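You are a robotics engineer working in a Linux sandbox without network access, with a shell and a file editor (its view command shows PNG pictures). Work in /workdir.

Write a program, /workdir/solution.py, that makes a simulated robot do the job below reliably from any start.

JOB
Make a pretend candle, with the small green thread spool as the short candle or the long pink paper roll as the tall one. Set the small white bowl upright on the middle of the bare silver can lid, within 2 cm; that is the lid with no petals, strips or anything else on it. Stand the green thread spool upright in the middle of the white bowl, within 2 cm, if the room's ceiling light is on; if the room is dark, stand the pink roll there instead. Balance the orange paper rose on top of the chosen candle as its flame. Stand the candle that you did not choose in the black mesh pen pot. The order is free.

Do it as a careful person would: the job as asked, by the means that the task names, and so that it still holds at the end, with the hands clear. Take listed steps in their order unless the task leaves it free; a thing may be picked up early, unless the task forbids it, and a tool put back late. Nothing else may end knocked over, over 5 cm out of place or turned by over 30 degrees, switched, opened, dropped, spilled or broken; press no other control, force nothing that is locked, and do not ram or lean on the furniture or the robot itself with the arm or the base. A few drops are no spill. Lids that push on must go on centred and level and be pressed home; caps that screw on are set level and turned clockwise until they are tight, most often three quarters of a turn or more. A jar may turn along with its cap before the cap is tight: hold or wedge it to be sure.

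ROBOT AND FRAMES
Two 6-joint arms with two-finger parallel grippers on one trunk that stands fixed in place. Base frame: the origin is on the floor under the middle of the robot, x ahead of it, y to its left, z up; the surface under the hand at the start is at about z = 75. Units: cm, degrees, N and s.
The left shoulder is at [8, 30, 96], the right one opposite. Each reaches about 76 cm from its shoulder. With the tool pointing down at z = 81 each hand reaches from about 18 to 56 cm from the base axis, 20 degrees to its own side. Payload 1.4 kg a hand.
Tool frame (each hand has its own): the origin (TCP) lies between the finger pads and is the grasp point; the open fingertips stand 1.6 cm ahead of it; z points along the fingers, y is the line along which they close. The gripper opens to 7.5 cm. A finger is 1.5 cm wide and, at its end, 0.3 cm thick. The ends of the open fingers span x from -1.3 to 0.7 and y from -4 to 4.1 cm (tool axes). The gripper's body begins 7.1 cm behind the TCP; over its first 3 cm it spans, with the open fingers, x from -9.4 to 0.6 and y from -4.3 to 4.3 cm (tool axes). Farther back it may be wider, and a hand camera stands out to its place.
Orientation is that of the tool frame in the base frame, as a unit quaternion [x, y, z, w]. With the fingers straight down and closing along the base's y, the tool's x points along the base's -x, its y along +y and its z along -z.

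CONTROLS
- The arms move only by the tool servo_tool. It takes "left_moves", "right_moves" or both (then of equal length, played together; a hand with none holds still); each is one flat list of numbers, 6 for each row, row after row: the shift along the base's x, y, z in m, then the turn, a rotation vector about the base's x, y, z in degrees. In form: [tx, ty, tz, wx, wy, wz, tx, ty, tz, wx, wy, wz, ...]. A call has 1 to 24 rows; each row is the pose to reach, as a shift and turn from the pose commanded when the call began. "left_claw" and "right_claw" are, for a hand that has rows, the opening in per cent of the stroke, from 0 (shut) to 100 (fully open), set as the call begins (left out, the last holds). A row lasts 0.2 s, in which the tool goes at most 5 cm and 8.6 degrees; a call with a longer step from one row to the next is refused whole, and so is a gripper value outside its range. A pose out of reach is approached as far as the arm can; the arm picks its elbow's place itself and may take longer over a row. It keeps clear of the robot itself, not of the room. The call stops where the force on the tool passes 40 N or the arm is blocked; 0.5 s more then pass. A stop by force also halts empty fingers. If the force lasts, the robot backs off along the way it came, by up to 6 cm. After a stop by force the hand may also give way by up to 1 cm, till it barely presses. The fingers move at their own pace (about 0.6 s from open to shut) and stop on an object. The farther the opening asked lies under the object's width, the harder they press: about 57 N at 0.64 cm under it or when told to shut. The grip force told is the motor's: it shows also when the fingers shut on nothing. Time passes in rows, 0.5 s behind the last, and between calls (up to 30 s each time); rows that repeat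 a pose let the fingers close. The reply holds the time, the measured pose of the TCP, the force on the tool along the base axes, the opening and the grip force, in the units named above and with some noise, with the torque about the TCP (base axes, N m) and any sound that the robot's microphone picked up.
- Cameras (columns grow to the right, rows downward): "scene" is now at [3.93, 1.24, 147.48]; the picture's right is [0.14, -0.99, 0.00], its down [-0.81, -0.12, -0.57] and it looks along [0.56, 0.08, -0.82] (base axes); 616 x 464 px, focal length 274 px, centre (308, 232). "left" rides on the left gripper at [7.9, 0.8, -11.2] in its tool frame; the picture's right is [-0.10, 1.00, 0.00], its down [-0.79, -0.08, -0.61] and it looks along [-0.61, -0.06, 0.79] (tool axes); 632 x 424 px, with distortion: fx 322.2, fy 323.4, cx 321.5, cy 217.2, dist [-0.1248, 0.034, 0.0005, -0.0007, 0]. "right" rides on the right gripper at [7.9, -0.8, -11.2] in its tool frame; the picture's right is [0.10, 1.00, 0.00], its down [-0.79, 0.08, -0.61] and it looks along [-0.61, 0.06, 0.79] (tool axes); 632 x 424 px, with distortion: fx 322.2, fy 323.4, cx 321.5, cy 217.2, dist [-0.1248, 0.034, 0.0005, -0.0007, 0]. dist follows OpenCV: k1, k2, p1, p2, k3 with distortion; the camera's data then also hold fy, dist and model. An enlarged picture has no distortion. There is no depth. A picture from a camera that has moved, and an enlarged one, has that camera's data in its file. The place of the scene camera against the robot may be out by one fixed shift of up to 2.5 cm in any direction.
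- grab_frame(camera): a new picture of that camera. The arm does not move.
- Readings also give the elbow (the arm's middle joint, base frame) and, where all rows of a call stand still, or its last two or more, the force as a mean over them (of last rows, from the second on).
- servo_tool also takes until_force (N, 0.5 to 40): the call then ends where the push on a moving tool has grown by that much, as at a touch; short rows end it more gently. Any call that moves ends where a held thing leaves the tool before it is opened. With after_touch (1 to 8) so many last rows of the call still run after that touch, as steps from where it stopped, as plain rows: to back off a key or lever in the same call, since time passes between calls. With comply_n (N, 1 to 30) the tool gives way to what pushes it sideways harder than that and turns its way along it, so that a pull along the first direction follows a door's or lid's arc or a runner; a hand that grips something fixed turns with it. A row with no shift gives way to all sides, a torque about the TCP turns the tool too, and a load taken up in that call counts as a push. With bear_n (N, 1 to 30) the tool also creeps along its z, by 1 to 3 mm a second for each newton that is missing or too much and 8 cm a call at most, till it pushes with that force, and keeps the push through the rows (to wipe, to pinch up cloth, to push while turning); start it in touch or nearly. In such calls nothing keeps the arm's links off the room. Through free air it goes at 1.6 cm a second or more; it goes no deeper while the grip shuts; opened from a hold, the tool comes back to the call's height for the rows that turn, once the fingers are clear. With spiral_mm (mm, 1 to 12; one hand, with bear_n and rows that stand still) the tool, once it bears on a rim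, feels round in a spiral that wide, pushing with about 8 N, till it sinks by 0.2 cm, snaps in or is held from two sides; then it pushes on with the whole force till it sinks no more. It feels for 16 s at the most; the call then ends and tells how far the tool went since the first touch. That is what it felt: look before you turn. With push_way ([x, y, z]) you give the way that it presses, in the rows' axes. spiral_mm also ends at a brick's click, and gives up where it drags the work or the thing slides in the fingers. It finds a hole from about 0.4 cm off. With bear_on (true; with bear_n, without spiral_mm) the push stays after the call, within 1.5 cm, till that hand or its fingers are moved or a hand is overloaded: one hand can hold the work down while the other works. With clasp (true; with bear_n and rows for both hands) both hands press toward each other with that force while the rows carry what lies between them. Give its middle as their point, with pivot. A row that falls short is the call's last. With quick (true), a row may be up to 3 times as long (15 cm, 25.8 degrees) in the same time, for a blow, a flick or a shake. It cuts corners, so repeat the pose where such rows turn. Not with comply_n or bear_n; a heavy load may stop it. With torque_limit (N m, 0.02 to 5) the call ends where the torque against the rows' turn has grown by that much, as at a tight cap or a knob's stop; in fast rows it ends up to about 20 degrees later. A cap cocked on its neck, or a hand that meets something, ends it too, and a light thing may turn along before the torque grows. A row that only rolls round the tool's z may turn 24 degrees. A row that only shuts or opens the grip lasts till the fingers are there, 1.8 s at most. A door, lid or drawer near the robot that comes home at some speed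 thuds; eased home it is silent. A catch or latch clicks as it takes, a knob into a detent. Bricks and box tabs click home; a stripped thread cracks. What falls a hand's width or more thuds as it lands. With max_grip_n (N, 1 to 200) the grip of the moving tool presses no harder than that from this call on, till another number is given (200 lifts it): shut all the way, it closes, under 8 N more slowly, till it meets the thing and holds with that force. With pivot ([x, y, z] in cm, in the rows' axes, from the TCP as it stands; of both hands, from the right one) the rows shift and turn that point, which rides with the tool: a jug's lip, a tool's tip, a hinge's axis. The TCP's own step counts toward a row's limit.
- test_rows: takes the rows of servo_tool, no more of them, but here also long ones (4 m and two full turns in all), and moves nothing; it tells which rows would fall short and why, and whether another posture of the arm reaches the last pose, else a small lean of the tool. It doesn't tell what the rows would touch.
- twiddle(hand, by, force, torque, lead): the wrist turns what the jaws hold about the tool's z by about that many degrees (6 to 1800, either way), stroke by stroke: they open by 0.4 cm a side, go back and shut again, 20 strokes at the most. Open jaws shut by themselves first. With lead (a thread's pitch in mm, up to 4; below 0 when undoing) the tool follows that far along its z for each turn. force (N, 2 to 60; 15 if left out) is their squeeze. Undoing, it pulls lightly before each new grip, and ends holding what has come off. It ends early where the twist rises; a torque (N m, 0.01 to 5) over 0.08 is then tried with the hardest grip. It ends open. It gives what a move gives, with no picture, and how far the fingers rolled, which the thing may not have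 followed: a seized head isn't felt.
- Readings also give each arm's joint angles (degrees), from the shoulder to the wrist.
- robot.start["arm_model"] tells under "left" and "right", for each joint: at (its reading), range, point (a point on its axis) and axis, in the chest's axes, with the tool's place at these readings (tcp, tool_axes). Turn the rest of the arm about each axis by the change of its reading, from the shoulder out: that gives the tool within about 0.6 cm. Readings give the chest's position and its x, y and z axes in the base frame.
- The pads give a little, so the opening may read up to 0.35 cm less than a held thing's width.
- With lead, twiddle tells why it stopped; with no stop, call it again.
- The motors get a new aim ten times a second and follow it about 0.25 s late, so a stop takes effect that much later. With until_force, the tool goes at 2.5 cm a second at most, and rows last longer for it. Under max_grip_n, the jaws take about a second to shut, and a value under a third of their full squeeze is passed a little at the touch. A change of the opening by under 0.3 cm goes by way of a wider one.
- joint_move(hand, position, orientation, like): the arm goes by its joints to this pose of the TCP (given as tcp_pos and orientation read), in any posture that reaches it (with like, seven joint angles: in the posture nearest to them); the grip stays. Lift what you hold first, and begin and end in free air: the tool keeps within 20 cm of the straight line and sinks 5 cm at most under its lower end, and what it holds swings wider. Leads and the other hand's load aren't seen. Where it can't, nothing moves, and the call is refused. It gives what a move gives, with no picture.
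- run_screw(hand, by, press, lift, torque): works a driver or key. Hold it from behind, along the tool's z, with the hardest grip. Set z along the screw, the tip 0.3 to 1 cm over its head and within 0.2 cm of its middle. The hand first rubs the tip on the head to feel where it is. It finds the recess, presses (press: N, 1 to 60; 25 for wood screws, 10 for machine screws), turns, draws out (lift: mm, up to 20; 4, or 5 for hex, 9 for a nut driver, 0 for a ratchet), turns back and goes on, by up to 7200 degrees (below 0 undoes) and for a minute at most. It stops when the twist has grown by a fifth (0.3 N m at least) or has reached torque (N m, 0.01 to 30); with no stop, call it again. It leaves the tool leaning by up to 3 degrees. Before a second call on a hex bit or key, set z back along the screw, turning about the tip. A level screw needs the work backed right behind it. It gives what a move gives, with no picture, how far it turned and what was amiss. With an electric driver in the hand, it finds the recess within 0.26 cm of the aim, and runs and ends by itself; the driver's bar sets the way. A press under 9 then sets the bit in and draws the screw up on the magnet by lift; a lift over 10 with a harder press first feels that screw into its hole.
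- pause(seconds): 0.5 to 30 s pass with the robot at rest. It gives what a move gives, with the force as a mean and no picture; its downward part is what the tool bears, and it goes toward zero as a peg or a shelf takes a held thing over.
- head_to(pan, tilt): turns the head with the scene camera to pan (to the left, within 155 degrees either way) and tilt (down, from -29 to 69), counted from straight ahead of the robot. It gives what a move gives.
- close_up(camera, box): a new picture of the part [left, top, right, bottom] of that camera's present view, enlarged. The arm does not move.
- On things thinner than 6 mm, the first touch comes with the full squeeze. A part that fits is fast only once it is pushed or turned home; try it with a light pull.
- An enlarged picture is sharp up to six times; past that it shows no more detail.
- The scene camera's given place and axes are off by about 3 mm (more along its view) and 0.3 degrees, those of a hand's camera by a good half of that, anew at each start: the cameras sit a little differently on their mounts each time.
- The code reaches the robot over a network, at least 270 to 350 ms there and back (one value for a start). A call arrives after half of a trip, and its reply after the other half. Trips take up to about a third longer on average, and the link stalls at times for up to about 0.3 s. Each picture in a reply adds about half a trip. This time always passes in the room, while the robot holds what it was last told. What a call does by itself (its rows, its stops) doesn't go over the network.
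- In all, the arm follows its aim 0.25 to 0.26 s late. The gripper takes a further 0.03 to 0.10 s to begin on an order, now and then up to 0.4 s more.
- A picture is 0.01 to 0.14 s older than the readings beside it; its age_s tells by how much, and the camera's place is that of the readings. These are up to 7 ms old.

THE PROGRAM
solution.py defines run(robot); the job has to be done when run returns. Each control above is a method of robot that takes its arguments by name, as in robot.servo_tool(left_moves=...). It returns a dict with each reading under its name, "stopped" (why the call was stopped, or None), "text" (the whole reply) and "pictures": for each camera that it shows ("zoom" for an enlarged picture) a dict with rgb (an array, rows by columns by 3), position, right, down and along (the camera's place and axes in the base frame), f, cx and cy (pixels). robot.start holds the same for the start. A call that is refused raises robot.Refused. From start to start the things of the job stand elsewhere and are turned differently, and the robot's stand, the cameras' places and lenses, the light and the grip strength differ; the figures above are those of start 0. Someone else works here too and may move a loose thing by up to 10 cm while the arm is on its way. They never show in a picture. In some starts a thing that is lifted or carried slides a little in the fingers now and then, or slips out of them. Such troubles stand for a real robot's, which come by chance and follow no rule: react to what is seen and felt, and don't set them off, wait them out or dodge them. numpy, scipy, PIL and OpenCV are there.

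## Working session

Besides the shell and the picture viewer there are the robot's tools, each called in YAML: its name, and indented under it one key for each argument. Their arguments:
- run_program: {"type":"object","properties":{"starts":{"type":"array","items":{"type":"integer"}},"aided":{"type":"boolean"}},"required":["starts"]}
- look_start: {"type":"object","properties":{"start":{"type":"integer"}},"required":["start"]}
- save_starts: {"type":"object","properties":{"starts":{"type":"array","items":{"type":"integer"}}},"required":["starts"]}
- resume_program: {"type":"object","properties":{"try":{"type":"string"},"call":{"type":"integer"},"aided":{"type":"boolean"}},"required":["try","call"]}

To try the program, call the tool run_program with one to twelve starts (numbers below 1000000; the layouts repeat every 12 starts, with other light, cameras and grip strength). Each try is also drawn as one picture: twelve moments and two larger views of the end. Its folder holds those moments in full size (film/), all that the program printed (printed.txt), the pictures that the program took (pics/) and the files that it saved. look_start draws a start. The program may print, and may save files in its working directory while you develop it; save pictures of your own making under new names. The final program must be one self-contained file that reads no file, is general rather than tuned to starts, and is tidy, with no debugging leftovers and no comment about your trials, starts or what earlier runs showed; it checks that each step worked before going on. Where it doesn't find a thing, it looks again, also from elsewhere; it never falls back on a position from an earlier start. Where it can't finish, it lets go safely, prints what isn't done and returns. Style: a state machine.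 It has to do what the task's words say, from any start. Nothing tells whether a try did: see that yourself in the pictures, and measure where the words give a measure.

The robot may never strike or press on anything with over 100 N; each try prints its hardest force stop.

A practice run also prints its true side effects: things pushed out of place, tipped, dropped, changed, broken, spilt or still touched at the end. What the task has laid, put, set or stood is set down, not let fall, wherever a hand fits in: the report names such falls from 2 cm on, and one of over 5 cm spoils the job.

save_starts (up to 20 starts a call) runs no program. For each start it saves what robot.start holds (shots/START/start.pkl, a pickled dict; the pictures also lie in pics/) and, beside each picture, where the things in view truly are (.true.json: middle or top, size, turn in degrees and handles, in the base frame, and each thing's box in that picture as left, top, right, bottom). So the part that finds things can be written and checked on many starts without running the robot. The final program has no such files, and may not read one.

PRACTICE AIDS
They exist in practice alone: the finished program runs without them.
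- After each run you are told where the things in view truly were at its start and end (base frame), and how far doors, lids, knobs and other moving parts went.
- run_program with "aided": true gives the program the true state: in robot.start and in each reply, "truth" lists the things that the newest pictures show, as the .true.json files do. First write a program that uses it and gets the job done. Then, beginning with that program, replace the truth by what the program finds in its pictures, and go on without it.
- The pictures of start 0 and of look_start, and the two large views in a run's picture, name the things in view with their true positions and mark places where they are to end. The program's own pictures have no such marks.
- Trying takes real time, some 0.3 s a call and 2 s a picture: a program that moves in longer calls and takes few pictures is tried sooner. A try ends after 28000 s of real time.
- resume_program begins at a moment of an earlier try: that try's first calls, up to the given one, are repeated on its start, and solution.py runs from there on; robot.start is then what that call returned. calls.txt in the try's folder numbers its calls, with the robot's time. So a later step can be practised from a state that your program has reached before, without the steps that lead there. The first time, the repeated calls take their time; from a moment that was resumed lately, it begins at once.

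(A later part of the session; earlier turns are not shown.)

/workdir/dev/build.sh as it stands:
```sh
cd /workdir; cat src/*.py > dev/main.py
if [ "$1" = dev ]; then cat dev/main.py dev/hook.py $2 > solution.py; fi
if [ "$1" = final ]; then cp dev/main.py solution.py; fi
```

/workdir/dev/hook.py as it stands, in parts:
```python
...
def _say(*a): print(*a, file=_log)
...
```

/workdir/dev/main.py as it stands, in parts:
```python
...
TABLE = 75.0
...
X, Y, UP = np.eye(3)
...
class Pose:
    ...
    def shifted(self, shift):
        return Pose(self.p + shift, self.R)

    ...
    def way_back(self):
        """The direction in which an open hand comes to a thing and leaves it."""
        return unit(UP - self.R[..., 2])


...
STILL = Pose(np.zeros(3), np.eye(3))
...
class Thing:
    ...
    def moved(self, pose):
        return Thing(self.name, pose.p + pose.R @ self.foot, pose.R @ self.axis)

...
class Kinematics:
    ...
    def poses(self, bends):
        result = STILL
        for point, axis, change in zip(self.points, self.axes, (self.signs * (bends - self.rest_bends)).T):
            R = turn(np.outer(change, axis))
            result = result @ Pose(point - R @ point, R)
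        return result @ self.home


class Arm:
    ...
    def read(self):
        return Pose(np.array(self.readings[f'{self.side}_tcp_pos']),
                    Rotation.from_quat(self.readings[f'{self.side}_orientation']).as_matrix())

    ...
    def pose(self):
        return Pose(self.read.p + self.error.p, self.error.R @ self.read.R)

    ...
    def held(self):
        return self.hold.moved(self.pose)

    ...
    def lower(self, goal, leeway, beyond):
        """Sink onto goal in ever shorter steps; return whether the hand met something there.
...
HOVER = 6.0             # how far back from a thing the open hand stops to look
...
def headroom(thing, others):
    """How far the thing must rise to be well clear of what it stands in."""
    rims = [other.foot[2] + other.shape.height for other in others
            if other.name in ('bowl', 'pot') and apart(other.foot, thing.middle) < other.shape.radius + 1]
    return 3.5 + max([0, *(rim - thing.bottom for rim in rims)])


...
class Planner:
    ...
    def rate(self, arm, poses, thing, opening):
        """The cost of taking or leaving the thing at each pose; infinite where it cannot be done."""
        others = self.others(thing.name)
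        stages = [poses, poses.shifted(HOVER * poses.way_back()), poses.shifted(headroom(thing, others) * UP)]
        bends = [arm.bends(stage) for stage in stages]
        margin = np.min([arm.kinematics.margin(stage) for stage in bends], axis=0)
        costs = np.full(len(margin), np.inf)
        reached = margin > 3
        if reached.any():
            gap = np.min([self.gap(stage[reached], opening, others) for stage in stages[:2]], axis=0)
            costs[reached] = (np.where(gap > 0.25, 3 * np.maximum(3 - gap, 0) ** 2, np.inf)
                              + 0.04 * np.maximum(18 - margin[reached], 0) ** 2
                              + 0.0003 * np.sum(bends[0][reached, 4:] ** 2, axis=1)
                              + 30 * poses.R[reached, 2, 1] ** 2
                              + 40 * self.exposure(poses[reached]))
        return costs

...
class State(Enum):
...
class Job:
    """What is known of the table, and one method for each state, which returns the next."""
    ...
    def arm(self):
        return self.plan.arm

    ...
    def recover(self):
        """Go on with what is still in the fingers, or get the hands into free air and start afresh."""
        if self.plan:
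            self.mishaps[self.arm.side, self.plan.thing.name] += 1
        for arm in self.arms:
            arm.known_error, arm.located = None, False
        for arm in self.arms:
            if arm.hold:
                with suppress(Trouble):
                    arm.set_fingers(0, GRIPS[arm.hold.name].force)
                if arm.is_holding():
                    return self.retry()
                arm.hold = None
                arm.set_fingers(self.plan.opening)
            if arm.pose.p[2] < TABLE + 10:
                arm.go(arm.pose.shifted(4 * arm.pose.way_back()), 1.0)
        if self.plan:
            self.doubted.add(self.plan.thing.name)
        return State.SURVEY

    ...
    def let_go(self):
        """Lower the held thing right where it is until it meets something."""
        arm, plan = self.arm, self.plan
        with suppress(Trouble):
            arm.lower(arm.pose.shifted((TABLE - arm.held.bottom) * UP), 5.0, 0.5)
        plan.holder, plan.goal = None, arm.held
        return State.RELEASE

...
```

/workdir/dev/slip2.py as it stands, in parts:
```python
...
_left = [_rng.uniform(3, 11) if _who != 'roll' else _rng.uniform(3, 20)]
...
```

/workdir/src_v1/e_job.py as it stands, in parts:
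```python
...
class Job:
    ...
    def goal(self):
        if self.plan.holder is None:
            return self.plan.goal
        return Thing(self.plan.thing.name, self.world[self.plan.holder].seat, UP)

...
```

```bash
cd /workdir && python3 - <<'E'
p='src/d_planner.py'; s=open(p).read()
old=s[s.index('''        """The cost of taking or leaving'''):s.index("            costs[reached] = (")]
new='''        """The cost of taking or leaving the thing at each pose; infinite where it cannot be done.

        A thing never sits in the fingers quite as planned, so the limits are wider once it is held.
        """
        least_margin, slack = (1, 0.5) if arm.hold else (3, 0)
        others = self.others(thing.name)
        stages = [poses, poses.shifted(HOVER * poses.way_back()), poses.shifted(headroom(thing, others) * UP)]
        bends = [arm.bends(stage) for stage in stages]
        margin = np.min([arm.kinematics.margin(stage) for stage in bends], axis=0)
        costs = np.full(len(margin), np.inf)
        reached = margin > least_margin
        if reached.any():
            gap = np.min([self.gap(stage[reached].shifted(slack * UP), opening, others)
                          for stage in stages[:2]], axis=0)
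'''
s=s.replace(old,new); open(p,'w').write(s)
p='src/e_job.py'; s=open(p).read()
old=s[s.index("        with suppress(Trouble):\n            arm.lower(arm.pose.shifted((TABLE"):s.index("        plan.holder, plan.goal = None, arm.held")]
new='''        depth = arm.held.bottom - TABLE
        for sunk in np.arange(depth, 0, -0.25):
            if any(arm.held.moved(STILL.shifted(-sunk * UP)).gap(other) < 0.1 for other in self.world.values()):
                depth = sunk
        with suppress(Trouble):
            arm.lower(arm.pose.shifted(-depth * UP), 1.0, 1.0)
'''
s=s.replace(old,new); open(p,'w').write(s)
E
sh dev/build.sh; grep -n "def let_go" -A14 src/e_job.py; awk 'length>120' dev/main.py; cat dev/fault.py dev/fault2.py
```

```text
446:    def let_go(self):
447-        """Lower the held thing right where it is until it meets something."""
448-        arm, plan = self.arm, self.plan
449-        depth = arm.held.bottom - TABLE
450-        for sunk in np.arange(depth, 0, -0.25):
451-            if any(arm.held.moved(STILL.shifted(-sunk * UP)).gap(other) < 0.1 for other in self.world.values()):
452-                depth = sunk
453-        with suppress(Trouble):
454-            arm.lower(arm.pose.shifted(-depth * UP), 1.0, 1.0)
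455-        plan.holder, plan.goal = None, arm.held
456-        return State.RELEASE
457-
458-    def report(self):
459-        left = [name for name in self.holders if not self.is_placed(name)]
460-        for name in left:

# ---- practice faults: which one depends on the start number (taken from the working directory)
import os
_start = int(os.getcwd().rsplit('start', 1)[1])
_KINDS = ['spool@table', 'spool@bowl', 'rose@edge', 'roll@air', 'bowl@air', 'rose@off', 'roll@bowl', 'spool@far', 'bowl@off', 'rose@high']
_kind = _KINDS[_start // 1000 % 10]; _done = []
print('FAULT', _kind)
def _drop(job, shift=(0, 0, 0), rot=(0, 0, 0)):
    arm = job.arm; _done.append(1)
    sign = max((1, -1), key=lambda k: arm.kinematics.margin(arm.bends(Pose(arm.pose.p + shift, turn(k * np.array(rot)) @ arm.pose.R)[None]))[0]) if _kind != 'spool@table' else 1
    with suppress(Trouble): arm.go(Pose(arm.pose.p + shift, turn(sign * np.array(rot)) @ arm.pose.R), 0.5)
    arm.set_fingers(arm.opening + 2); _say('  FAULT drop'); raise Trouble('injected drop')
_carry, _setdown = Job.carry, Job.set_down
def _c(self):
    n = self.arm.hold.name; y = self.arm.pose.R[:, 1]
    if not _done:
        if (n, _kind) == ('spool', 'spool@table'): _drop(self, (0, 0, -2), y * 48)
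        if (n, _kind) == ('spool', 'spool@far'): _drop(self, (0, 0, 3), y * 40)
        if (n, _kind) == ('bowl', 'bowl@air'): _drop(self, (0, 0, 3), y * 15)
        if (n, _kind) == ('rose', 'rose@high'): _drop(self, (0, 0, 4), y * 25)
        if (n, _kind) == ('roll', 'roll@air'): _drop(self, (0, 0, 8), y * 25)
        if (n, _kind) == ('roll', 'roll@bowl'):
            d = (self.world['bowl'].foot - self.arm.held.middle) * (1, 1, 0); ax = self.arm.held.axis
            self.arm.go(self.arm.pose.shifted(3 * UP)); _drop(self, d - unit(d) * 4.5 + (0, 0, 0))
    return _carry(self)
def _s(self):
    n = self.arm.hold.name; y = self.arm.pose.R[:, 1]
    if not _done:
        if (n, _kind) == ('spool', 'spool@bowl'): _drop(self, (0, 0, 1.5), y * 42)
        if (n, _kind) == ('rose', 'rose@edge'): _drop(self, heading(_start * 77) * 2.3 - UP)
        if (n, _kind) == ('rose', 'rose@off'): _drop(self, heading(_start * 77) * 3.6)
        if (n, _kind) == ('bowl', 'bowl@off'): _drop(self, heading(_start * 77) * 3.5 - UP)
    return _setdown(self)
Job.carry, Job.set_down = _c, _s

# ---- practice faults: emulate a moved thing by shifting the belief after the plan is made
import os
_start = int(os.getcwd().rsplit('start', 1)[1])
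_KINDS = ['bowl:bowl', 'bowl:lid', 'spool:spool', 'spool:stack', 'rose:rose', 'rose:stack', 'roll:roll', 'roll:pot', 'bowl:bowl', 'bowl:lid']
_step, _what = _KINDS[_start // 1000 % 10].split(':'); _done = []
_rng = np.random.default_rng(_start)
_decide = Job.decide
def _d(self):
    if not _done and next((n for n in self.holders if not self.is_placed(n)), None) == _step:
        _done.append(1)
        names = [_what] if _what != 'stack' else ['lid', 'bowl'] + ['spool'] * (_step == 'rose')
        for _ in range(200):
            d = heading(_rng.uniform(0, 360)) * _rng.uniform(2.5, 9)
            new = [self.world[n].moved(STILL.shifted(d)) for n in names]
            if all(t.gap(o) > 2 and 27 < t.middle[0] < 54 for t in new for o in self.world.values() if o.name not in names): break
        print('FAULT', _step, _what, d); _say('FAULT', _step, _what, d)
        self.world.update({t.name: t for t in new})
    return _decide(self)
Job.decide = _d
```

```bash
cd /workdir && cat >> dev/slip2.py <<'E'
if _start // 1000 == 98:
    _left.clear(); _todo = ['spool', 'rose', 'roll', 'bowl']
    Job.__init__ = _init
    _carry2 = Job.carry
    def _c2(self):
        if self.arm.hold.name in _todo: _todo.remove(self.arm.hold.name); _say('  FAULT let go'); return State.LET_GO
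        return _carry2(self)
    Job.carry = _c2
E
sh dev/build.sh dev dev/slip2.py
```

```text
(no output)
```

run_program:
  starts: [98004,84005,85006,86007,87008,88009,89010,90011]
  aided: true

```text
start 98004: the program ran to its end; ended at 625 s after 321 calls; force stops 0; side effects: none; picture: runs/025_start98004/film.png
truly, at the start (base frame, cm): bowl middle [44.2, 21.2, 76.9], turned -67.0 degrees; bare can lid middle [49.7, 6.2, 75.1], turned 176.0 degrees; thread spool middle [37.5, 8.9, 77.1], turned 36.0 degrees; bead bowl top [44.2, 21.2, 75.7], turned -67.0 degrees; paper rose middle [55.6, -3.0, 76.2], turned -34.0 degrees; paper roll middle [41.4, -7.6, 76.1], turned 39.0 degrees; pen pot middle [50.8, -26.4, 79.9], turned -47.0 degrees; water bowl middle [44.0, 56.0, 77.8], turned -90.0 degrees; paper sheet middle [72.0, -27.0, 75.1]; glue gun middle [77.1, 40.4, 83.8], turned 10.0 degrees; battery pack middle [75.0, 40.0, 76.1], turned 10.0 degrees; sponge middle [62.5, 60.0, 76.6]; paper sheet middle [73.3, -9.9, 75.0]; paper scrap middle [77.4, 15.0, 79.0]; wiping cloth middle [79.9, 20.3, 75.1]; paper scrap middle [79.2, 12.5, 79.0]
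truly, at the end (base frame, cm): bowl middle [50.2, 5.5, 77.0], turned -57.0 degrees; bare can lid middle [49.8, 6.2, 75.1], turned 176.0 degrees; thread spool middle [50.6, 5.5, 78.0], turned 60.0 degrees; bead bowl top [50.2, 5.5, 75.9], turned -57.0 degrees; paper rose middle [51.1, 5.4, 81.3], turned -30.0 degrees; paper roll middle [50.8, -26.6, 85.6], turned 53.0 degrees; pen pot middle [50.8, -26.4, 79.9], turned -47.0 degrees; water bowl middle [44.0, 56.0, 77.8], turned -90.0 degrees; hot glue stick middle [68.1, 38.8, 88.4], slid to 0.0 (shut 0.0, open 4.4)
truly, parts that move: hot glue stick slides from 0 (shut) to 44 (open) mm: 0 at the start, 0 to 0 on the way, 0 at the end; glue gun switch slides from 0 (shut) to 12 (open) mm: 0 at the start, 0 to 0 on the way, 0 at the end
SLIP bowl 7.4
The room is lit, so the spool is the candle.
Moving the bowl to the lid with the left hand.
Moving the bowl to the lid with the left hand.
Moving the spool to the bowl with the left hand.
Moving the spool to the bowl with the left hand.
Moving the rose to the spool with the left hand.
Moving the rose to the spool with the left hand.
Moving the roll to the pot with the right hand.
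Moving the roll to the pot with the right hand.
The candle is made and the spare one stands in the pen pot.

start 84005: the program ran to its end; ended at 254 s after 129 calls; force stops 0; side effects: none; picture: runs/025_start84005/film.png
truly, at the start (base frame, cm): bowl middle [39.5, 27.9, 76.9], turned -24.0 degrees; bare can lid middle [48.3, 7.7, 75.1], turned 164.0 degrees; thread spool middle [27.4, 22.7, 77.1], turned 7.0 degrees; bead bowl top [39.5, 27.9, 75.7], turned -24.0 degrees; paper rose middle [50.8, -7.8, 76.2], turned 101.0 degrees; paper roll middle [35.8, -16.5, 76.1], turned 99.0 degrees; pen pot middle [45.4, -21.9, 79.9], turned 62.0 degrees; water bowl middle [39.0, 56.0, 77.8], turned -90.0 degrees; paper sheet middle [67.0, -27.0, 75.1]; glue gun middle [72.1, 40.4, 83.8], turned 10.0 degrees; battery pack middle [70.0, 40.0, 76.1], turned 10.0 degrees; sponge middle [57.5, 60.0, 76.6]; paper sheet middle [68.3, -9.9, 75.0]; paper scrap middle [72.4, 15.0, 79.0]; wiping cloth middle [74.9, 20.3, 75.1]; can lid with two petals middle [76.0, -16.9, 79.1], turned -90.0 degrees
truly, at the end (base frame, cm): bowl middle [48.6, 8.0, 77.0], turned -37.0 degrees; bare can lid middle [48.3, 7.7, 75.1], turned 164.0 degrees; thread spool middle [48.7, 8.0, 78.0], turned 47.0 degrees; bead bowl top [48.6, 8.0, 75.9], turned -37.0 degrees; paper rose middle [48.6, 8.0, 81.3], turned 123.0 degrees; paper roll middle [35.8, -16.5, 76.1], turned 99.0 degrees; pen pot middle [45.4, -21.9, 79.9], turned 62.0 degrees; water bowl middle [39.0, 56.0, 77.8], turned -90.0 degrees; hot glue stick middle [63.1, 38.8, 88.4], slid to 0.0 (shut 0.0, open 4.4); sponge middle [57.5, 60.0, 76.6]
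truly, parts that move: hot glue stick slides from 0 (shut) to 44 (open) mm: 0 at the start, 0 to 0 on the way, 0 at the end; glue gun switch slides from 0 (shut) to 12 (open) mm: 0 at the start, 0 to 0 on the way, 0 at the end; glue gun trigger slides from 0 (shut) to 10 (open) mm: -0 at the start, -0 to -0 on the way, -0 at the end
SLIP rose 5.4
The room is lit, so the spool is the candle.
Moving the bowl to the lid with the left hand.
Moving the spool to the bowl with the left hand.
Moving the rose to the spool with the right hand.
Trouble while in CARRY: injected drop
Taking a closer look at the rose.
The candle is made and the spare one stands in the pen pot.

start 85006: the program ran to its end; ended at 468 s after 243 calls; force stops 0; side effects: none; picture: runs/025_start85006/film.png
truly, at the start (base frame, cm): bowl middle [36.3, 23.5, 76.9], turned -96.0 degrees; bare can lid middle [45.6, 6.7, 75.1], turned -64.0 degrees; thread spool middle [28.7, 6.5, 77.1], turned 50.0 degrees; bead bowl top [36.3, 23.5, 75.7], turned -96.0 degrees; paper rose middle [48.3, -12.3, 76.2], turned 180.0 degrees; paper roll middle [32.9, -11.4, 76.1], turned -8.0 degrees; pen pot middle [39.9, -27.2, 79.9], turned -170.0 degrees; water bowl middle [39.0, 56.0, 77.8], turned -90.0 degrees; glue gun switch middle [67.0, 39.5, 90.7], slid to 0.0 (shut 0.0, open 1.2); paper sheet middle [67.0, -27.0, 75.1]; glue gun middle [72.1, 40.4, 83.8], turned 10.0 degrees; battery pack middle [70.0, 40.0, 76.1], turned 10.0 degrees; sponge middle [57.5, 60.0, 76.6]; paper scrap middle [72.4, 15.0, 79.0]; paper sheet middle [68.3, -9.9, 75.0]; wiping cloth middle [74.9, 20.3, 75.1]
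truly, at the end (base frame, cm): bowl middle [45.5, 6.8, 77.0], turned -112.0 degrees; bare can lid middle [45.6, 6.7, 75.1], turned -65.0 degrees; thread spool middle [46.4, 7.0, 78.0], turned 34.0 degrees; bead bowl top [45.5, 6.8, 75.9], turned -112.0 degrees; paper rose middle [46.3, 6.9, 81.3], turned -40.0 degrees; paper roll middle [32.9, -11.4, 76.1], turned -8.0 degrees; pen pot middle [39.9, -27.2, 79.9], turned -170.0 degrees; water bowl middle [39.0, 56.0, 77.8], turned -90.0 degrees; hot glue stick middle [63.1, 38.8, 88.4], slid to 0.0 (shut 0.0, open 4.4); sponge middle [57.5, 60.0, 76.6]
truly, parts that move: glue gun switch slides from 0 (shut) to 12 (open) mm: 0 at the start, 0 to 0 on the way, 0 at the end; hot glue stick slides from 0 (shut) to 44 (open) mm: 0 at the start, 0 to 0 on the way, 0 at the end
SLIP rose 10.4
The room is lit, so the spool is the candle.
Moving the bowl to the lid with the left hand.
Moving the spool to the bowl with the right hand.
Moving the rose to the spool with the right hand.
Trouble while in SET_DOWN: injected drop
Taking a closer look at the spool.
Taking a closer look at the rose.
Looking again for: spool
Moving the rose to a free spot with the left hand.
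Taking a closer look at the rose.
Moving the rose to the spool with the left hand.
The candle is made and the spare one stands in the pen pot.

start 86007: the program ran to its end; ended at 242 s after 132 calls; force stops 0; side effects: none; picture: runs/025_start86007/film.png
truly, at the start (base frame, cm): bowl middle [43.0, 25.5, 76.9], turned -94.0 degrees; bare can lid middle [43.6, 12.1, 75.1], turned -13.0 degrees; thread spool middle [33.9, 25.5, 77.1], turned 137.0 degrees; bead bowl top [43.0, 25.5, 75.7], turned -94.0 degrees; paper rose middle [47.1, -10.2, 76.2], turned 17.0 degrees; paper roll middle [35.0, -6.0, 76.1], turned -90.0 degrees; pen pot middle [50.7, -22.6, 79.9], turned 107.0 degrees; water bowl middle [39.0, 56.0, 77.8], turned -90.0 degrees; paper sheet middle [67.0, -27.0, 75.1]; glue gun middle [72.1, 40.4, 83.8], turned 10.0 degrees; battery pack middle [70.0, 40.0, 76.1], turned 10.0 degrees; sponge middle [57.5, 60.0, 76.6]; paper scrap middle [72.4, 15.0, 79.0]; paper sheet middle [68.3, -9.9, 75.0]; wiping cloth middle [74.9, 20.3, 75.1]; can lid with two petals middle [76.0, -16.9, 79.1], turned -90.0 degrees
truly, at the end (base frame, cm): bowl middle [43.8, 12.1, 77.0], turned -107.0 degrees; bare can lid middle [43.6, 12.1, 75.1], turned -13.0 degrees; thread spool middle [43.7, 12.0, 78.0], turned 158.0 degrees; bead bowl top [43.8, 12.1, 75.9], turned -107.0 degrees; paper rose middle [43.6, 12.1, 81.3], turned 37.0 degrees; paper roll middle [35.0, -6.0, 76.1], turned -90.0 degrees; pen pot middle [50.7, -22.6, 79.9], turned 107.0 degrees; water bowl middle [39.0, 56.0, 77.8], turned -90.0 degrees; hot glue stick middle [63.1, 38.8, 88.4], slid to 0.0 (shut 0.0, open 4.4); sponge middle [57.5, 60.0, 76.6]
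truly, parts that move: hot glue stick slides from 0 (shut) to 44 (open) mm: 0 at the start, 0 to 0 on the way, 0 at the end
SLIP spool 8.2
The room is lit, so the spool is the candle.
Moving the bowl to the lid with the left hand.
Moving the spool to the bowl with the left hand.
Trouble while in SET_DOWN: injected drop
Moving the rose to the spool with the left hand.
The candle is made and the spare one stands in the pen pot.

start 87008: the program ran to its end; ended at 303 s after 165 calls; force stops 0; side effects: none; picture: runs/025_start87008/film.png
truly, at the start (base frame, cm): bowl middle [50.6, 22.5, 76.9], turned 2.0 degrees; bare can lid middle [36.3, 2.6, 75.1], turned -80.0 degrees; thread spool middle [41.6, 21.3, 77.1], turned -76.0 degrees; bead bowl top [50.6, 22.5, 75.7], turned 2.0 degrees; paper rose middle [50.9, -11.5, 76.2], turned 70.0 degrees; paper roll middle [32.3, -22.3, 76.1], turned 114.0 degrees; pen pot middle [46.0, -33.0, 79.9], turned 144.0 degrees; hot glue stick middle [63.1, 33.8, 88.4], slid to 0.0 (shut 0.0, open 4.4); water bowl middle [39.0, 51.0, 77.8], turned -90.0 degrees; glue gun middle [72.1, 35.4, 83.8], turned 10.0 degrees; paper sheet middle [67.0, -32.0, 75.1]; sponge middle [57.5, 55.0, 76.6]; battery pack middle [70.0, 35.0, 76.1], turned 10.0 degrees; paper sheet middle [68.3, -14.9, 75.0]; can lid with two petals middle [76.0, -21.9, 79.1], turned -90.0 degrees; paper scrap middle [72.4, 10.0, 79.0]
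truly, at the end (base frame, cm): bowl middle [36.3, 2.7, 77.0], turned -15.0 degrees; bare can lid middle [36.3, 2.6, 75.1], turned -80.0 degrees; thread spool middle [36.4, 2.8, 78.0], turned -90.0 degrees; bead bowl top [36.3, 2.7, 75.9], turned -15.0 degrees; paper rose middle [36.8, 2.9, 81.3], turned 71.0 degrees; paper roll middle [32.3, -22.3, 76.1], turned 114.0 degrees; pen pot middle [46.0, -33.0, 79.9], turned 144.0 degrees; water bowl middle [39.0, 51.0, 77.8], turned -90.0 degrees; hot glue stick middle [63.1, 33.8, 88.4], slid to 0.0 (shut 0.0, open 4.4); sponge middle [57.5, 55.0, 76.6]
truly, parts that move: hot glue stick slides from 0 (shut) to 44 (open) mm: 0 at the start, 0 to 0 on the way, 0 at the end; glue gun switch slides from 0 (shut) to 12 (open) mm: 0 at the start, 0 to 0 on the way, 0 at the end; glue gun trigger slides from 0 (shut) to 10 (open) mm: -0 at the start, -0 to -0 on the way, -0 at the end
SLIP spool 8.0
The room is lit, so the spool is the candle.
Moving the bowl to the lid with the left hand.
Moving the spool to the bowl with the left hand.
Trouble while in APPROACH: the spool is not where it was
Taking a closer look at the spool.
Moving the spool to the bowl with the left hand.
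Trouble while in SET_DOWN: injected drop
Moving the rose to the spool with the right hand.
The candle is made and the spare one stands in the pen pot.

start 88009: the program ran to its end; ended at 256 s after 143 calls; force stops 0; side effects: none; picture: runs/025_start88009/film.png
truly, at the start (base frame, cm): bowl middle [48.0, 34.3, 76.9], turned 71.0 degrees; bare can lid middle [50.0, 6.0, 75.1], turned 91.0 degrees; thread spool middle [45.7, 24.2, 77.1], turned -104.0 degrees; bead bowl top [48.0, 34.3, 75.7], turned 71.0 degrees; paper rose middle [50.7, -13.0, 76.2], turned 54.0 degrees; paper roll middle [34.5, -5.4, 76.1], turned 102.0 degrees; pen pot middle [45.5, -30.2, 79.9], turned -42.0 degrees; water bowl middle [39.0, 56.0, 77.8], turned -90.0 degrees; paper sheet middle [67.0, -27.0, 75.1]; glue gun middle [72.1, 40.4, 83.8], turned 10.0 degrees; battery pack middle [70.0, 40.0, 76.1], turned 10.0 degrees; sponge middle [57.5, 60.0, 76.6]; paper sheet middle [68.3, -9.9, 75.0]; paper scrap middle [72.4, 15.0, 79.0]; wiping cloth middle [74.9, 20.3, 75.1]; can lid with two petals middle [76.0, -16.9, 79.1], turned -90.0 degrees
truly, at the end (base frame, cm): bowl middle [50.6, 6.0, 77.0], turned 2.0 degrees; bare can lid middle [50.0, 6.0, 75.1], turned 91.0 degrees; thread spool middle [50.7, 6.0, 78.0], turned -114.0 degrees; bead bowl top [50.6, 6.0, 75.9], turned 2.0 degrees; paper rose middle [50.6, 6.0, 81.3], turned 53.0 degrees; paper roll middle [34.5, -5.4, 76.1], turned 102.0 degrees; pen pot middle [45.5, -30.2, 79.9], turned -42.0 degrees; water bowl middle [39.0, 56.0, 77.8], turned -90.0 degrees; sponge middle [57.5, 60.0, 76.6]
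truly, parts that move: hot glue stick slides from 0 (shut) to 44 (open) mm: 0 at the start, 0 to 0 on the way, 0 at the end; glue gun switch slides from 0 (shut) to 12 (open) mm: 0 at the start, 0 to 0 on the way, 0 at the end
SLIP bowl 9.7
The room is lit, so the spool is the candle.
Moving the bowl to the lid with the left hand.
Trouble while in SET_DOWN: injected drop
Moving the spool to the bowl with the left hand.
Moving the rose to the spool with the right hand.
The candle is made and the spare one stands in the pen pot.

start 89010: the program ran to its end; ended at 321 s after 174 calls; force stops 0; side effects: none; picture: runs/025_start89010/film.png
truly, at the start (base frame, cm): bowl middle [44.0, 26.0, 76.9], turned 133.0 degrees; bare can lid middle [43.9, 11.0, 75.1], turned -98.0 degrees; thread spool middle [30.9, 21.5, 77.1], turned 153.0 degrees; bead bowl top [44.0, 26.0, 75.7], turned 133.0 degrees; paper rose middle [35.8, -20.9, 76.2], turned 117.0 degrees; paper roll middle [27.5, -4.3, 76.1], turned -45.0 degrees; pen pot middle [32.7, -29.9, 79.9], turned 2.0 degrees; water bowl middle [34.0, 51.0, 77.8], turned -90.0 degrees; glue gun middle [67.1, 35.4, 83.8], turned 10.0 degrees; paper sheet middle [62.0, -32.0, 75.1]; battery pack middle [65.0, 35.0, 76.1], turned 10.0 degrees; sponge middle [52.5, 55.0, 76.6]; paper sheet middle [63.3, -14.9, 75.0]; can lid with two petals middle [71.0, -21.9, 79.1], turned -90.0 degrees; ruler middle [73.5, -30.4, 79.1], turned -121.0 degrees; paper scrap middle [67.4, 10.0, 79.0]
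truly, at the end (base frame, cm): bowl middle [44.3, 11.4, 77.0], turned 112.0 degrees; bare can lid middle [43.9, 11.0, 75.1], turned -98.0 degrees; thread spool middle [44.4, 11.3, 78.0], turned 174.0 degrees; bead bowl top [44.3, 11.4, 75.9], turned 112.0 degrees; paper rose middle [44.3, 11.4, 81.3], turned -161.0 degrees; paper roll middle [32.8, -29.9, 85.6], turned -21.0 degrees; pen pot middle [32.7, -29.9, 79.9], turned 2.0 degrees; water bowl middle [34.0, 51.0, 77.8], turned -90.0 degrees; hot glue stick middle [58.1, 33.8, 88.4], slid to 0.0 (shut 0.0, open 4.4); sponge middle [52.5, 55.0, 76.6]; glue gun middle [67.1, 35.4, 83.8], turned 10.0 degrees; paper sheet middle [62.0, -32.0, 75.1]
truly, parts that move: hot glue stick slides from 0 (shut) to 44 (open) mm: 0 at the start, 0 to 0 on the way, 0 at the end; glue gun switch slides from 0 (shut) to 12 (open) mm: 0 at the start, 0 to 0 on the way, 0 at the end; glue nozzle turns from 0 (shut) to 180 (open) degrees: 180 at the start, 180 to 180 on the way, 180 at the end; glue gun trigger slides from 0 (shut) to 10 (open) mm: -0 at the start, -0 to -0 on the way, -0 at the end
SLIP roll 13.6
The room is lit, so the spool is the candle.
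Moving the bowl to the lid with the left hand.
Moving the spool to the bowl with the left hand.
Moving the rose to the spool with the left hand.
Moving the roll to the pot with the left hand.
Trouble while in SET_DOWN: injected drop
Taking a closer look at the roll.
The candle is made and the spare one stands in the pen pot.

start 90011: the program ran to its end; ended at 432 s after 211 calls; force stops 0; side effects: none; picture: runs/025_start90011/film.png
truly, at the start (base frame, cm): bowl middle [42.9, 37.6, 76.9], turned 33.0 degrees; bare can lid middle [37.4, 9.7, 75.1], turned -72.0 degrees; thread spool middle [43.5, 21.6, 77.1], turned -53.0 degrees; bead bowl top [42.9, 37.6, 75.7], turned 33.0 degrees; paper rose middle [43.8, -3.6, 76.2], turned 165.0 degrees; paper roll middle [27.0, -7.0, 76.1], turned -87.0 degrees; pen pot middle [38.0, -18.4, 79.9], turned 75.0 degrees; glue gun switch middle [62.0, 44.5, 90.7], slid to 0.0 (shut 0.0, open 1.2); paper sheet middle [62.0, -22.0, 75.1]; glue gun middle [67.1, 45.4, 83.8], turned 10.0 degrees; paper scrap middle [67.4, 20.0, 79.0]; wiping cloth middle [69.9, 25.3, 75.1]; paper scrap middle [69.2, 17.5, 79.0]; water bowl middle [34.0, 61.0, 77.8], turned -90.0 degrees; tassel stand middle [72.2, 16.7, 83.8], turned -90.0 degrees; ruler middle [73.5, -20.4, 79.1], turned -121.0 degrees
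truly, at the end (base frame, cm): bowl middle [37.5, 10.0, 77.0], turned 15.0 degrees; bare can lid middle [37.4, 9.7, 75.1], turned -72.0 degrees; thread spool middle [37.5, 10.0, 78.0], turned -63.0 degrees; bead bowl top [37.5, 10.0, 75.9], turned 15.0 degrees; paper rose middle [37.4, 10.1, 81.3], turned 117.0 degrees; paper roll middle [27.0, -7.0, 76.1], turned -87.0 degrees; pen pot middle [38.0, -18.4, 79.9], turned 75.0 degrees; water bowl middle [34.0, 61.0, 77.8], turned -90.0 degrees; hot glue stick middle [58.1, 43.8, 88.4], slid to 0.0 (shut 0.0, open 4.4); glue gun middle [67.1, 45.4, 83.8], turned 10.0 degrees; sponge middle [52.5, 65.0, 76.6]
truly, parts that move: glue gun switch slides from 0 (shut) to 12 (open) mm: 0 at the start, 0 to 0 on the way, 0 at the end; hot glue stick slides from 0 (shut) to 44 (open) mm: 0 at the start, 0 to 0 on the way, 0 at the end; glue gun trigger slides from 0 (shut) to 10 (open) mm: -0 at the start, -0 to -0 on the way, -0 at the end
SLIP rose 8.4
The room is lit, so the spool is the candle.
Moving the bowl to the lid with the left hand.
Moving the spool to the bowl with the left hand.
Moving the rose to the spool with the right hand.
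Trouble while in CARRY: injected drop
Taking a closer look at the rose.
Moving the rose to a free spot with the left hand.
Taking a closer look at the rose.
Moving the rose to the spool with the left hand.
The candle is made and the spare one stands in the pen pot.
```

```bash
cd /workdir && grep -v '^    #' runs/025_start98004/dev.txt | grep -E 'FAULT|touch|load|plan|TROUBLE' | cut -c1-170; grep -c SOUND runs/025_start98004/dev.txt; grep SOUND runs/025_start98004/dev.txt | cut -c1-200; echo; for r in runs/02[45]_*; do grep -v '^    #' $r/dev.txt | grep -A3 '^GRASP' | grep load | cut -c1-110; done | sort -t']' -k3 | awk '{print}' | head -70
```

```text
  plan bowl lid left [47.86  6.88 77.  ] [0. 0. 1.] pick [42.43 26.47 78.1 ] [ 0.34 -0.24 -0.91]
  load [ 0.91 -3.67  2.42] [-0.36 -0.31 -0.88] bowl[-1.99  1.11  0.08]t3/5 1.0
  FAULT let go
  touch True [ 0.19 -0.14 -0.08]
  plan bowl lid left [47.84  6.9  77.  ] [0. 0. 1.] pick [43.07 26.45 78.35] [ 0.35 -0.21 -0.91]
  load [ 0.86 -3.63  2.42] [-0.35 -0.29 -0.89] bowl[-2.07  1.07  0.02]t4/5 0.95
  load [ 0.87 -3.64  2.39] [-0.35 -0.3  -0.89] bowl[-2.07  1.07 -0.  ]t1/3 1.0
  load [ 0.86 -3.64  2.39] [-0.35 -0.31 -0.88] bowl[-2.04  1.07  0.07]t0/2 1.0
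  touch True [ 0.19 -0.23  0.08]
  plan spool bowl left [48.26  6.11 78.  ] [0. 0. 1.] pick [35.38  9.94 78.1 ] [ 0.26 -0.22 -0.94]
  load [-0.37  0.    0.86] [-0.32 -0.   -0.95] spool[-1.93  0.7  -0.02]t1/0 1.0
  FAULT let go
  touch True [ 0.08 -0.15 -0.21]
  plan spool bowl left [48.26  6.14 78.  ] [0. 0. 1.] pick [35.52  9.74 78.1 ] [ 0.3  -0.17 -0.94]
  load [-0.09 -0.05  1.05] [-0.33  0.01 -0.94] spool[-1.79  0.73 -0.13]t1/0 1.0
  load [-0.05 -0.1   1.05] [-0.34  0.01 -0.94] spool[-1.96  0.82  0.03]t1/1 1.0
  load [-0.09 -0.1   1.03] [-0.33  0.01 -0.94] spool[-1.86  0.72 -0.03]t0/2 1.0
  touch True [ 0.22 -0.14 -0.03]
  plan rose spool left [48.68  6.2  81.35] [0. 0. 1.] pick [53.39 -2.18 77.14] [ 0.38 -0.32 -0.87]
  load [ 0.23 -0.05  1.  ] [-0.51 -0.   -0.86] rose[-1.88  0.64 -0.08]t0/0 1.0
  FAULT let go
  touch True [0.09 0.02 0.97]
  plan rose spool left [48.68  6.2  81.35] [0. 0. 1.] pick [52.46 -2.08 78.12] [ 0.34 -0.39 -0.85]
  load [-0.31 -0.07  0.83] [-0.5  -0.01 -0.86] rose[-2.4   1.35  0.69]t2/0 1.0
  load [-0.09 -0.04  0.94] [-0.51 -0.01 -0.86] rose[-2.15  0.84  0.26]t4/5 1.0
  load [-0.09 -0.02  1.  ] [-0.52 -0.01 -0.86] rose[-2.13  0.88  0.18]t0/7 1.0
  touch True [ 0.24 -0.18  0.24]
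  plan roll pot right [ 48.75 -25.75  85.6 ] [0. 0. 1.] pick [ 34.92 -10.68  77.04] [ 0.39  0.31 -0.87]
  load [-4.97  0.01  3.65] [ 0.86 -0.   -0.5 ] roll[-1.69  0.6   0.28]t90/1 0.8863636363636364
  FAULT let go
  touch True [-0.13 -0.02  0.09]
  plan roll pot right [ 48.75 -25.75  85.6 ] [0. 0. 1.] pick [ 34.65 -10.76  77.16] [ 0.39  0.32 -0.87]
  load [-4.98 -0.12  3.78] [ 0.88  0.01 -0.47] roll[-1.74  0.52  0.46]t92/1 0.782608695652174
  touch True [ 0.07 -0.   -0.16]
0

  load [ 0.8  -3.74  2.28] [-0.34 -0.31 -0.89] bowl[ 0.93  0.05 -0.03]t2/4 1.0
  load [0.24 3.81 2.38] [-0.17  0.33 -0.93] bowl[ 1.58 -1.61  0.04]t3/4 1.0
  load [-0.14  3.75  2.73] [-0.19  0.33 -0.92] bowl[ 1.71  0.   -0.12]t5/5 1.0
  load [0.03 3.75 2.38] [-0.17  0.33 -0.93] bowl[-0.34  1.56  0.05]t4/4 1.0
  load [0.01 3.58 2.56] [-0.18  0.33 -0.93] bowl[-0.4   1.52  0.03]t3/4 1.0
  load [0.38 3.82 2.51] [-0.19  0.33 -0.93] bowl[-0.48 -1.59 -0.03]t4/5 1.0
  load [0.3  3.62 2.45] [-0.2   0.34 -0.92] bowl[-0.61 -1.5   0.1 ]t5/5 1.0
  load [ 0.75 -3.68  2.5 ] [-0.33 -0.34 -0.88] bowl[-0.79 -1.01 -0.04]t4/5 1.0
  load [0.35 3.82 2.33] [-0.15  0.3  -0.94] bowl[-0.8  -0.57 -0.15]t2/3 1.0
  load [0.95 3.61 2.24] [-0.36  0.29 -0.89] bowl[-1.43 -0.73  0.14]t2/4 1.0
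  load [ 0.72 -3.61  2.48] [-0.35 -0.31 -0.88] bowl[-1.84 -0.59  0.15]t3/3 1.0
  load [ 0.91 -3.67  2.42] [-0.36 -0.31 -0.88] bowl[-1.99  1.11  0.08]t3/5 1.0
  load [ 0.86 -3.63  2.42] [-0.35 -0.29 -0.89] bowl[-2.07  1.07  0.02]t4/5 0.95
  load [-0.01  3.82  2.41] [-0.18  0.31 -0.93] bowl[0.13 1.17 0.18]t3/4 1.0
  load [0.13 3.67 2.66] [-0.18  0.35 -0.92] bowl[0.61 1.33 0.12]t5/5 1.0
  load [-4.97  0.01  3.65] [ 0.86 -0.   -0.5 ] roll[-1.69  0.6   0.28]t90/1 0.8863636363636364
  load [-4.98 -0.12  3.78] [ 0.88  0.01 -0.47] roll[-1.74  0.52  0.46]t92/1 0.782608695652174
  load [5.97 0.11 0.74] [ 1.    0.01 -0.  ] roll[1.73 0.44 0.07]t90/0 1.0
  load [0.04 0.07 1.48] [-0.34 -0.   -0.94] rose[ 0.3   1.32 -0.24]t10/0 1.0
  load [-0.12  0.1   1.05] [-0.36 -0.   -0.93] rose[ 0.69  1.29 -0.06]t1/1 1.0
  load [ 0.41 -0.12  0.94] [ 0.66 -0.    0.75] rose[ 1.25 -0.42 -0.11]t178/0 0.8541666666666666
  load [ 0.02 -0.1   1.07] [-0.51 -0.   -0.86] rose[ 1.34 -1.45  0.17]t1/1 1.0
  load [-0.33 -0.17  0.75] [-0.34  0.   -0.94] rose[ 1.38 -0.28  0.07]t1/0 1.0
  load [-0.1  -0.08  0.98] [-0.35 -0.   -0.94] rose[-0.12  1.44  0.02]t1/0 1.0
  load [-0.32  0.01  0.87] [-0.35  0.   -0.94] rose[-0.21  1.31  0.01]t1/0 1.0
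  load [ 0.02 -0.38  1.34] [-0.94  0.01 -0.35] rose[-0.24  0.99 -0.26]t79/77 0.9772727272727273
  load [0.19 0.16 1.05] [-0.36 -0.   -0.93] rose[-0.24  1.34 -0.01]t1/0 1.0
  load [0.53 0.04 0.21] [ 0.79 -0.   -0.62] rose[-0.34 -1.3   0.19]t97/77 1.0
  load [0.48 0.15 1.04] [0.66 0.01 0.75] rose[-0.46 -1.42 -0.08]t179/0 0.8541666666666666
  load [ 0.51 -0.19  1.41] [-0.5   0.01 -0.87] rose[-0.52 -1.39 -0.  ]t30/37 0.9090909090909091
  load [-0.15 -0.04  0.67] [-0.35 -0.   -0.94] rose[-0.55  1.34 -0.  ]t1/1 0.975609756097561
  load [-0.11 -0.1   1.03] [-0.35  0.   -0.94] rose[-0.56 -1.15  0.01]t1/0 1.0
  load [ 0.05 -0.02  0.96] [-0.52  0.   -0.86] rose[-0.57  1.33  0.09]t1/0 0.9743589743589743
  load [-0.35  0.04  1.07] [-0.51  0.   -0.86] rose[-0.74 -0.71  0.04]t1/1 1.0
  load [ 0.13 -0.01  1.16] [-0.51  0.01 -0.86] rose[-0.75 -1.68  0.08]t0/0 1.0
  load [-0.31 -0.22  1.04] [-0.35 -0.01 -0.94] rose[-0.78 -1.27  0.11]t1/0 1.0
  load [0.34 0.01 0.89] [ 0.66 -0.01  0.75] rose[-0.79 -0.99 -0.02]t178/0 0.8723404255319149
  load [-0.23 -0.02  1.48] [-0.35 -0.   -0.94] rose[-0.94  0.3   0.  ]t41/43 0.975609756097561
  load [ 0.32 -0.03  0.88] [-0.65  0.01 -0.76] rose[-0.94 -0.29  0.15]t1/0 1.0
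  load [-0.35  0.04  1.07] [-0.35  0.   -0.94] rose[-0.99 -0.75  0.07]t1/1 1.0
  load [0.32 0.16 1.11] [0.65 0.02 0.76] rose[-1.05 -0.96  0.15]t169/169 1.0
  load [-0.15  0.09  0.  ] [ 0.86  0.   -0.5 ] rose[-1.33 -0.85  0.21]t103/76 1.0
  load [ 0.5  -0.02  1.03] [0.66 0.   0.75] rose[-1.8  -0.93  0.02]t179/1 0.8113207547169812
  load [-0.47  0.18  0.97] [ 0.  0. -1.] rose[-1.85 -0.97  0.05]t0/0 1.0
  load [ 0.23 -0.05  1.  ] [-0.51 -0.   -0.86] rose[-1.88  0.64 -0.08]t0/0 1.0
  load [0.06 0.03 0.9 ] [-0.49  0.   -0.87] rose[-1.88 -0.9   0.24]t1/1 0.8
  load [-0.31 -0.07  0.83] [-0.5  -0.01 -0.86] rose[-2.4   1.35  0.69]t2/0 1.0
  load [0.43 0.11 0.81] [-0.65  0.01 -0.76] rose[1.56 0.48 0.1 ]t0/0 1.0
  load [-0.38 -0.04  0.97] [-0.33  0.01 -0.94] spool[ 0.79  1.33 -0.02]t0/1 1.0
  load [-0.1  -0.03  1.01] [-0.33 -0.01 -0.94] spool[ 0.88 -0.33  0.12]t1/0 1.0
  load [-0.34  0.1   1.03] [-0.33  0.   -0.94] spool[ 1.56 -1.11  0.07]t1/0 1.0
  load [0.02 0.14 1.03] [-0.31  0.   -0.95] spool[-0.15  1.34  0.21]t3/0 1.0
  load [0.29 0.02 0.9 ] [-0.35  0.   -0.94] spool[-0.16  1.29  0.08]t1/0 1.0
  load [-0.26 -0.32  0.94] [-0.34 -0.01 -0.94] spool[-0.38 -1.11 -0.22]t1/0 0.95
  load [-0.23  0.12  0.63] [-0.33  0.01 -0.95] spool[-0.56 -1.43  0.27]t1/1 1.0
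  load [-0.25  0.05  0.72] [-0.33  0.01 -0.94] spool[-0.58  1.64  0.16]t1/1 1.0
  load [-0.02  0.02  0.85] [-0.34  0.01 -0.94] spool[-0.64 -1.34  0.13]t0/1 1.0
  load [-0.17 -0.    1.  ] [-0.48 -0.   -0.87] spool[-0.86 -0.73 -0.15]t1/0 1.0
  load [-0.21 -0.05  1.01] [-0.33 -0.   -0.94] spool[-0.99 -0.25  0.16]t0/0 1.0
  load [-0.46  0.22  0.99] [-0.32 -0.01 -0.95] spool[-1.47 -0.64 -0.15]t2/2 1.0
  load [-0.09 -0.05  1.05] [-0.33  0.01 -0.94] spool[-1.79  0.73 -0.13]t1/0 1.0
  load [-0.37  0.    0.86] [-0.32 -0.   -0.95] spool[-1.93  0.7  -0.02]t1/0 1.0
  load [0.06 0.14 0.74] [-0.34 -0.01 -0.94] spool[1.66 0.47 0.31]t0/0 1.0
```

```bash
cd /workdir && grep -v '^    #' runs/025_start85006/dev.txt | sed -n '/FAULT/,$p' | cut -c1-250 | head -60
```

```text
  FAULT slip at [45.17  5.57 81.38] goal [45.15  5.59 80.15]
  TROUBLE set_down injected drop
RECOVER #113 t=218.4
SURVEY #116 t=226.6
  lost ['rose']
  lost ['spool']
  world 28 missing ['spool', 'rose'] pot[-0.9 -1.3  0. ]t0/0 lid[-0.67 -1.09 -0.  ]t0/0 roll[-0.65 -1.21  0.  ]t90/0 bowl[-0.62 -1.19  0.  ]t0/0
INSPECT #123 t=237.6
  look 30 err [-0.46 -0.27 -0.79] [ 5.4  0.8 -3.1] {'lid': 0.83, 'roll': 0.88, 'bowl': 0.54}
  triangulate 31 None {'name': 'thread spool', 'centre': [46.4, 6.9, 78.0], 'size': [2.8, 2.8, 4.3], 'yaw': 33.0, 'tilt': 0, 'foot_top_z': [75.9, 80.2]}
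  look 33 err [-0.48 -0.31 -0.85] [ 5.1  1.  -2.9] {'lid': 0.85, 'roll': 0.98, 'bowl': 0.5}
  triangulate 34 ('rose[-0.6  -1.21 -0.12]t31/37', array([44.4 ,  8.19, 80.38]), array([-0.34,  0.38,  0.86])) {'name': 'paper rose', 'centre': [45.0, 9.4, 80.5], 'size': [5.2, 5.2, 2.4], 'yaw': -73.0, 'tilt': 37, 'foot_top_z': [77.5, 83.4]}
SEARCH #139 t=283.4
  world 36 missing [] pot[-0.9 -1.3  0. ]t0/0 lid[-0.67 -1.09 -0.  ]t0/0 roll[-0.65 -1.21  0.  ]t90/0 bowl[-0.62 -1.19  0.  ]t0/0 rose[-0.6  -1.21 -0.12]t31/37 spool[-0.63 -1.14  0.  ]t0/0
DECIDE #149 t=299.8
  plan rose None left [37.  15.  76.2] [0. 0. 1.] pick [43.71  9.12 81.36] [ 0.5  -0.71 -0.49]
APPROACH #149 t=299.8
  look 38 err [ 0.18 -0.81 -1.13] [ 4.3 -0.1 -1. ] {'roll': 0.91, 'bowl': 1.0, 'rose': 0.95}
  confirm True rose[-0.49 -1.36 -0.12]t31/37 
  look 39 err [ 0.11 -0.87 -1.14] [ 4.4 -0.2 -1.2] {'lid': 0.83, 'roll': 1.0, 'bowl': 1.0, 'rose': 0.95}
  confirm True rose[-0.5  -1.36 -0.12]t31/37 
GRASP #158 t=319.2
  look 41 err [ 0.09 -0.99 -1.16] [ 5.1  0.3 -1.3] {'roll': 0.86, 'bowl': 1.0, 'spool': 0.94, 'rose': 0.91}
  load [ 0.51 -0.19  1.41] [-0.5   0.01 -0.87] rose[-0.52 -1.39 -0.  ]t30/37 0.9090909090909091
CARRY #163 t=325.2
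AIM #166 t=333.2
  look 42 err [-0.59 -0.56 -0.41] [ 4.8  1.2 -3.6] {'roll': 0.98, 'bowl': 1.0, 'spool': 0.92, 'rose': 1.0}
  load [ 0.59 -0.16  1.4 ] [-0.49  0.01 -0.87] rose[-0.64 -1.19 -0.05]t1/6 1.0
  look 43 err [-0.32 -0.43 -0.29] [ 5.1  1.9 -3.9] {'roll': 0.8, 'bowl': 1.0, 'spool': 0.88, 'rose': 1.0}
  load [ 0.71 -0.17  1.4 ] [-0.48  0.01 -0.88] rose[-0.48 -1.24  0.05]t0/6 1.0
SET_DOWN #171 t=339.2
  touch False [ 0.18 -0.03 -0.05]
RELEASE #180 t=350.7
  look 44 err [-0.63 -0.27 -0.29] [ 5.1  1.6 -4.6] {'lid': 0.94, 'roll': 0.93, 'bowl': 1.0, 'spool': 0.89, 'rose': 0.98}
  confirm True rose[-0.66 -1.    0.  ]t0/0 
SURVEY #184 t=355.7
  world 45 missing [] pot[-0.9 -1.3  0. ]t0/0 lid[-0.66 -1.1  -0.  ]t0/0 roll[-0.64 -1.21  0.  ]t90/0 bowl[-0.63 -1.18  0.  ]t0/0 spool[-0.62 -1.2   0.  ]t0/0 rose[-0.71 -1.27  0.  ]t0/0
INSPECT #192 t=367.4
  look 48 err [ 0.38 -1.14 -1.1 ] [-4.5  0.5 -0.6] {'lid': 0.77, 'bowl': 1.0, 'spool': 0.9}
  triangulate 49 ('rose[-0.55 -1.24  0.  ]t0/0', array([37.15, 14.86, 76.2 ]), array([-0.,  0.,  1.])) {'name': 'paper rose', 'centre': [37.7, 16.1, 76.2], 'size': [5.2, 5.2, 2.4], 'yaw': -39.0, 'tilt': 0, 'foot_top_z': [75.0, 77.4]}
DECIDE #204 t=407.3
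  plan rose spool left [45.78  5.8  81.35] [0. 0. 1.] pick [36.72 15.11 77.14] [ 0.3  -0.17 -0.94]
APPROACH #204 t=407.3
  look 51 err [-0.57 -0.31 -0.22] [ 4.5  1.6 -4.4] {'lid': 0.84, 'roll': 1.0, 'bowl': 1.0, 'spool': 0.86, 'rose': 1.0}
  confirm True rose[-0.69 -1.15  0.  ]t0/0 
  look 52 err [-0.62 -0.26 -0.13] [ 4.5  1.5 -4.1] {'lid': 0.89, 'roll': 1.0, 'bowl': 1.0, 'spool': 0.88, 'rose': 1.0}
  confirm True rose[-0.78 -1.07  0.  ]t0/0 
GRASP #214 t=425.4
  look 54 err [-0.44 -0.44 -0.19] [ 4.6  1.8 -4.4] {'roll': 0.95, 'bowl': 1.0, 'spool': 0.89, 'rose': 1.0}
  load [-0.11 -0.1   1.03] [-0.35  0.   -0.94] rose[-0.56 -1.15  0.01]t1/0 1.0
CARRY #219 t=431.8
AIM #221 t=436.9
  look 55 err [-0.37 -0.36 -0.43] [ 4.8  1.6 -4.1] {'roll': 1.0, 'bowl': 0.92, 'spool': 0.87, 'rose': 1.0}
  load [-0.2  -0.13  1.03] [-0.35  0.   -0.94] rose[-0.57 -1.24 -0.13]t1/2 1.0
  confirm True spool[-0.61 -1.21 -0.  ]t0/0 
  look 56 err [-0.41 -0.37 -0.36] [ 4.8  1.7 -4.1] {'roll': 1.0, 'bowl': 0.97, 'spool': 0.9, 'rose': 1.0}
  load [-0.21 -0.11  1.08] [-0.36 -0.   -0.93] rose[-0.49 -1.25 -0.18]t0/1 1.0
  confirm True spool[-0.62 -1.22 -0.  ]t0/0 
SET_DOWN #225 t=441.3
  touch False [-0.03 -0.02 -0.18]
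```

```bash
cd /workdir && python3 - <<'E'
p='src/e_job.py'; s=open(p).read()
old=s[s.index("        depth = arm.held.bottom - TABLE"):s.index("        return State.RELEASE\n\n    def report")]
new='''        depth = 0.0
        plan.holder, plan.goal = None, arm.held
        while plan.goal.bottom > TABLE and all(plan.goal.gap(other) > 0.1 for other in self.world.values()):
            depth += 0.1
            plan.goal = arm.held.moved(STILL.shifted(-depth * UP))
        with suppress(Trouble):
            arm.lower(arm.pose.shifted(-depth * UP), 1.0, 1.0)
'''
s=s.replace(old,new); open(p,'w').write(s)
E
sh dev/build.sh; cat dev/t_dark.py
```

```text
import sys,pickle,json,time,numpy as np
import main as m, draw
np.set_printoptions(suppress=True,precision=1,linewidth=200)
for s in map(int,sys.argv[1:]):
    st=pickle.load(open(f'/workdir/shots/{s}/start.pkl','rb'))
    class R: start=st
    job=m.Job(R)
    T=json.load(open(f'/workdir/shots/{s}/pics/000_scene.true.json'))
    T=T if isinstance(T,list) else T['things']
    job.world=draw.truth(m,T)
    job.clutter=m.clutter_map(job.overview,job.everything())
    if len(job.world)<6: print(s,'missing',job.missing()); continue
    for name,h in m.TALL_CANDLE.items():
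        t=time.time(); p=job.planner.step(job.world[name],job.world[h])
        print(s,name,p and (p.holder,p.arm.side,p.goal.foot,p.opening,p.pick.R[:,2]),round(time.time()-t,1),flush=True)
        job.world[name]=m.Thing(name,job.world[h].seat,m.UP)
```

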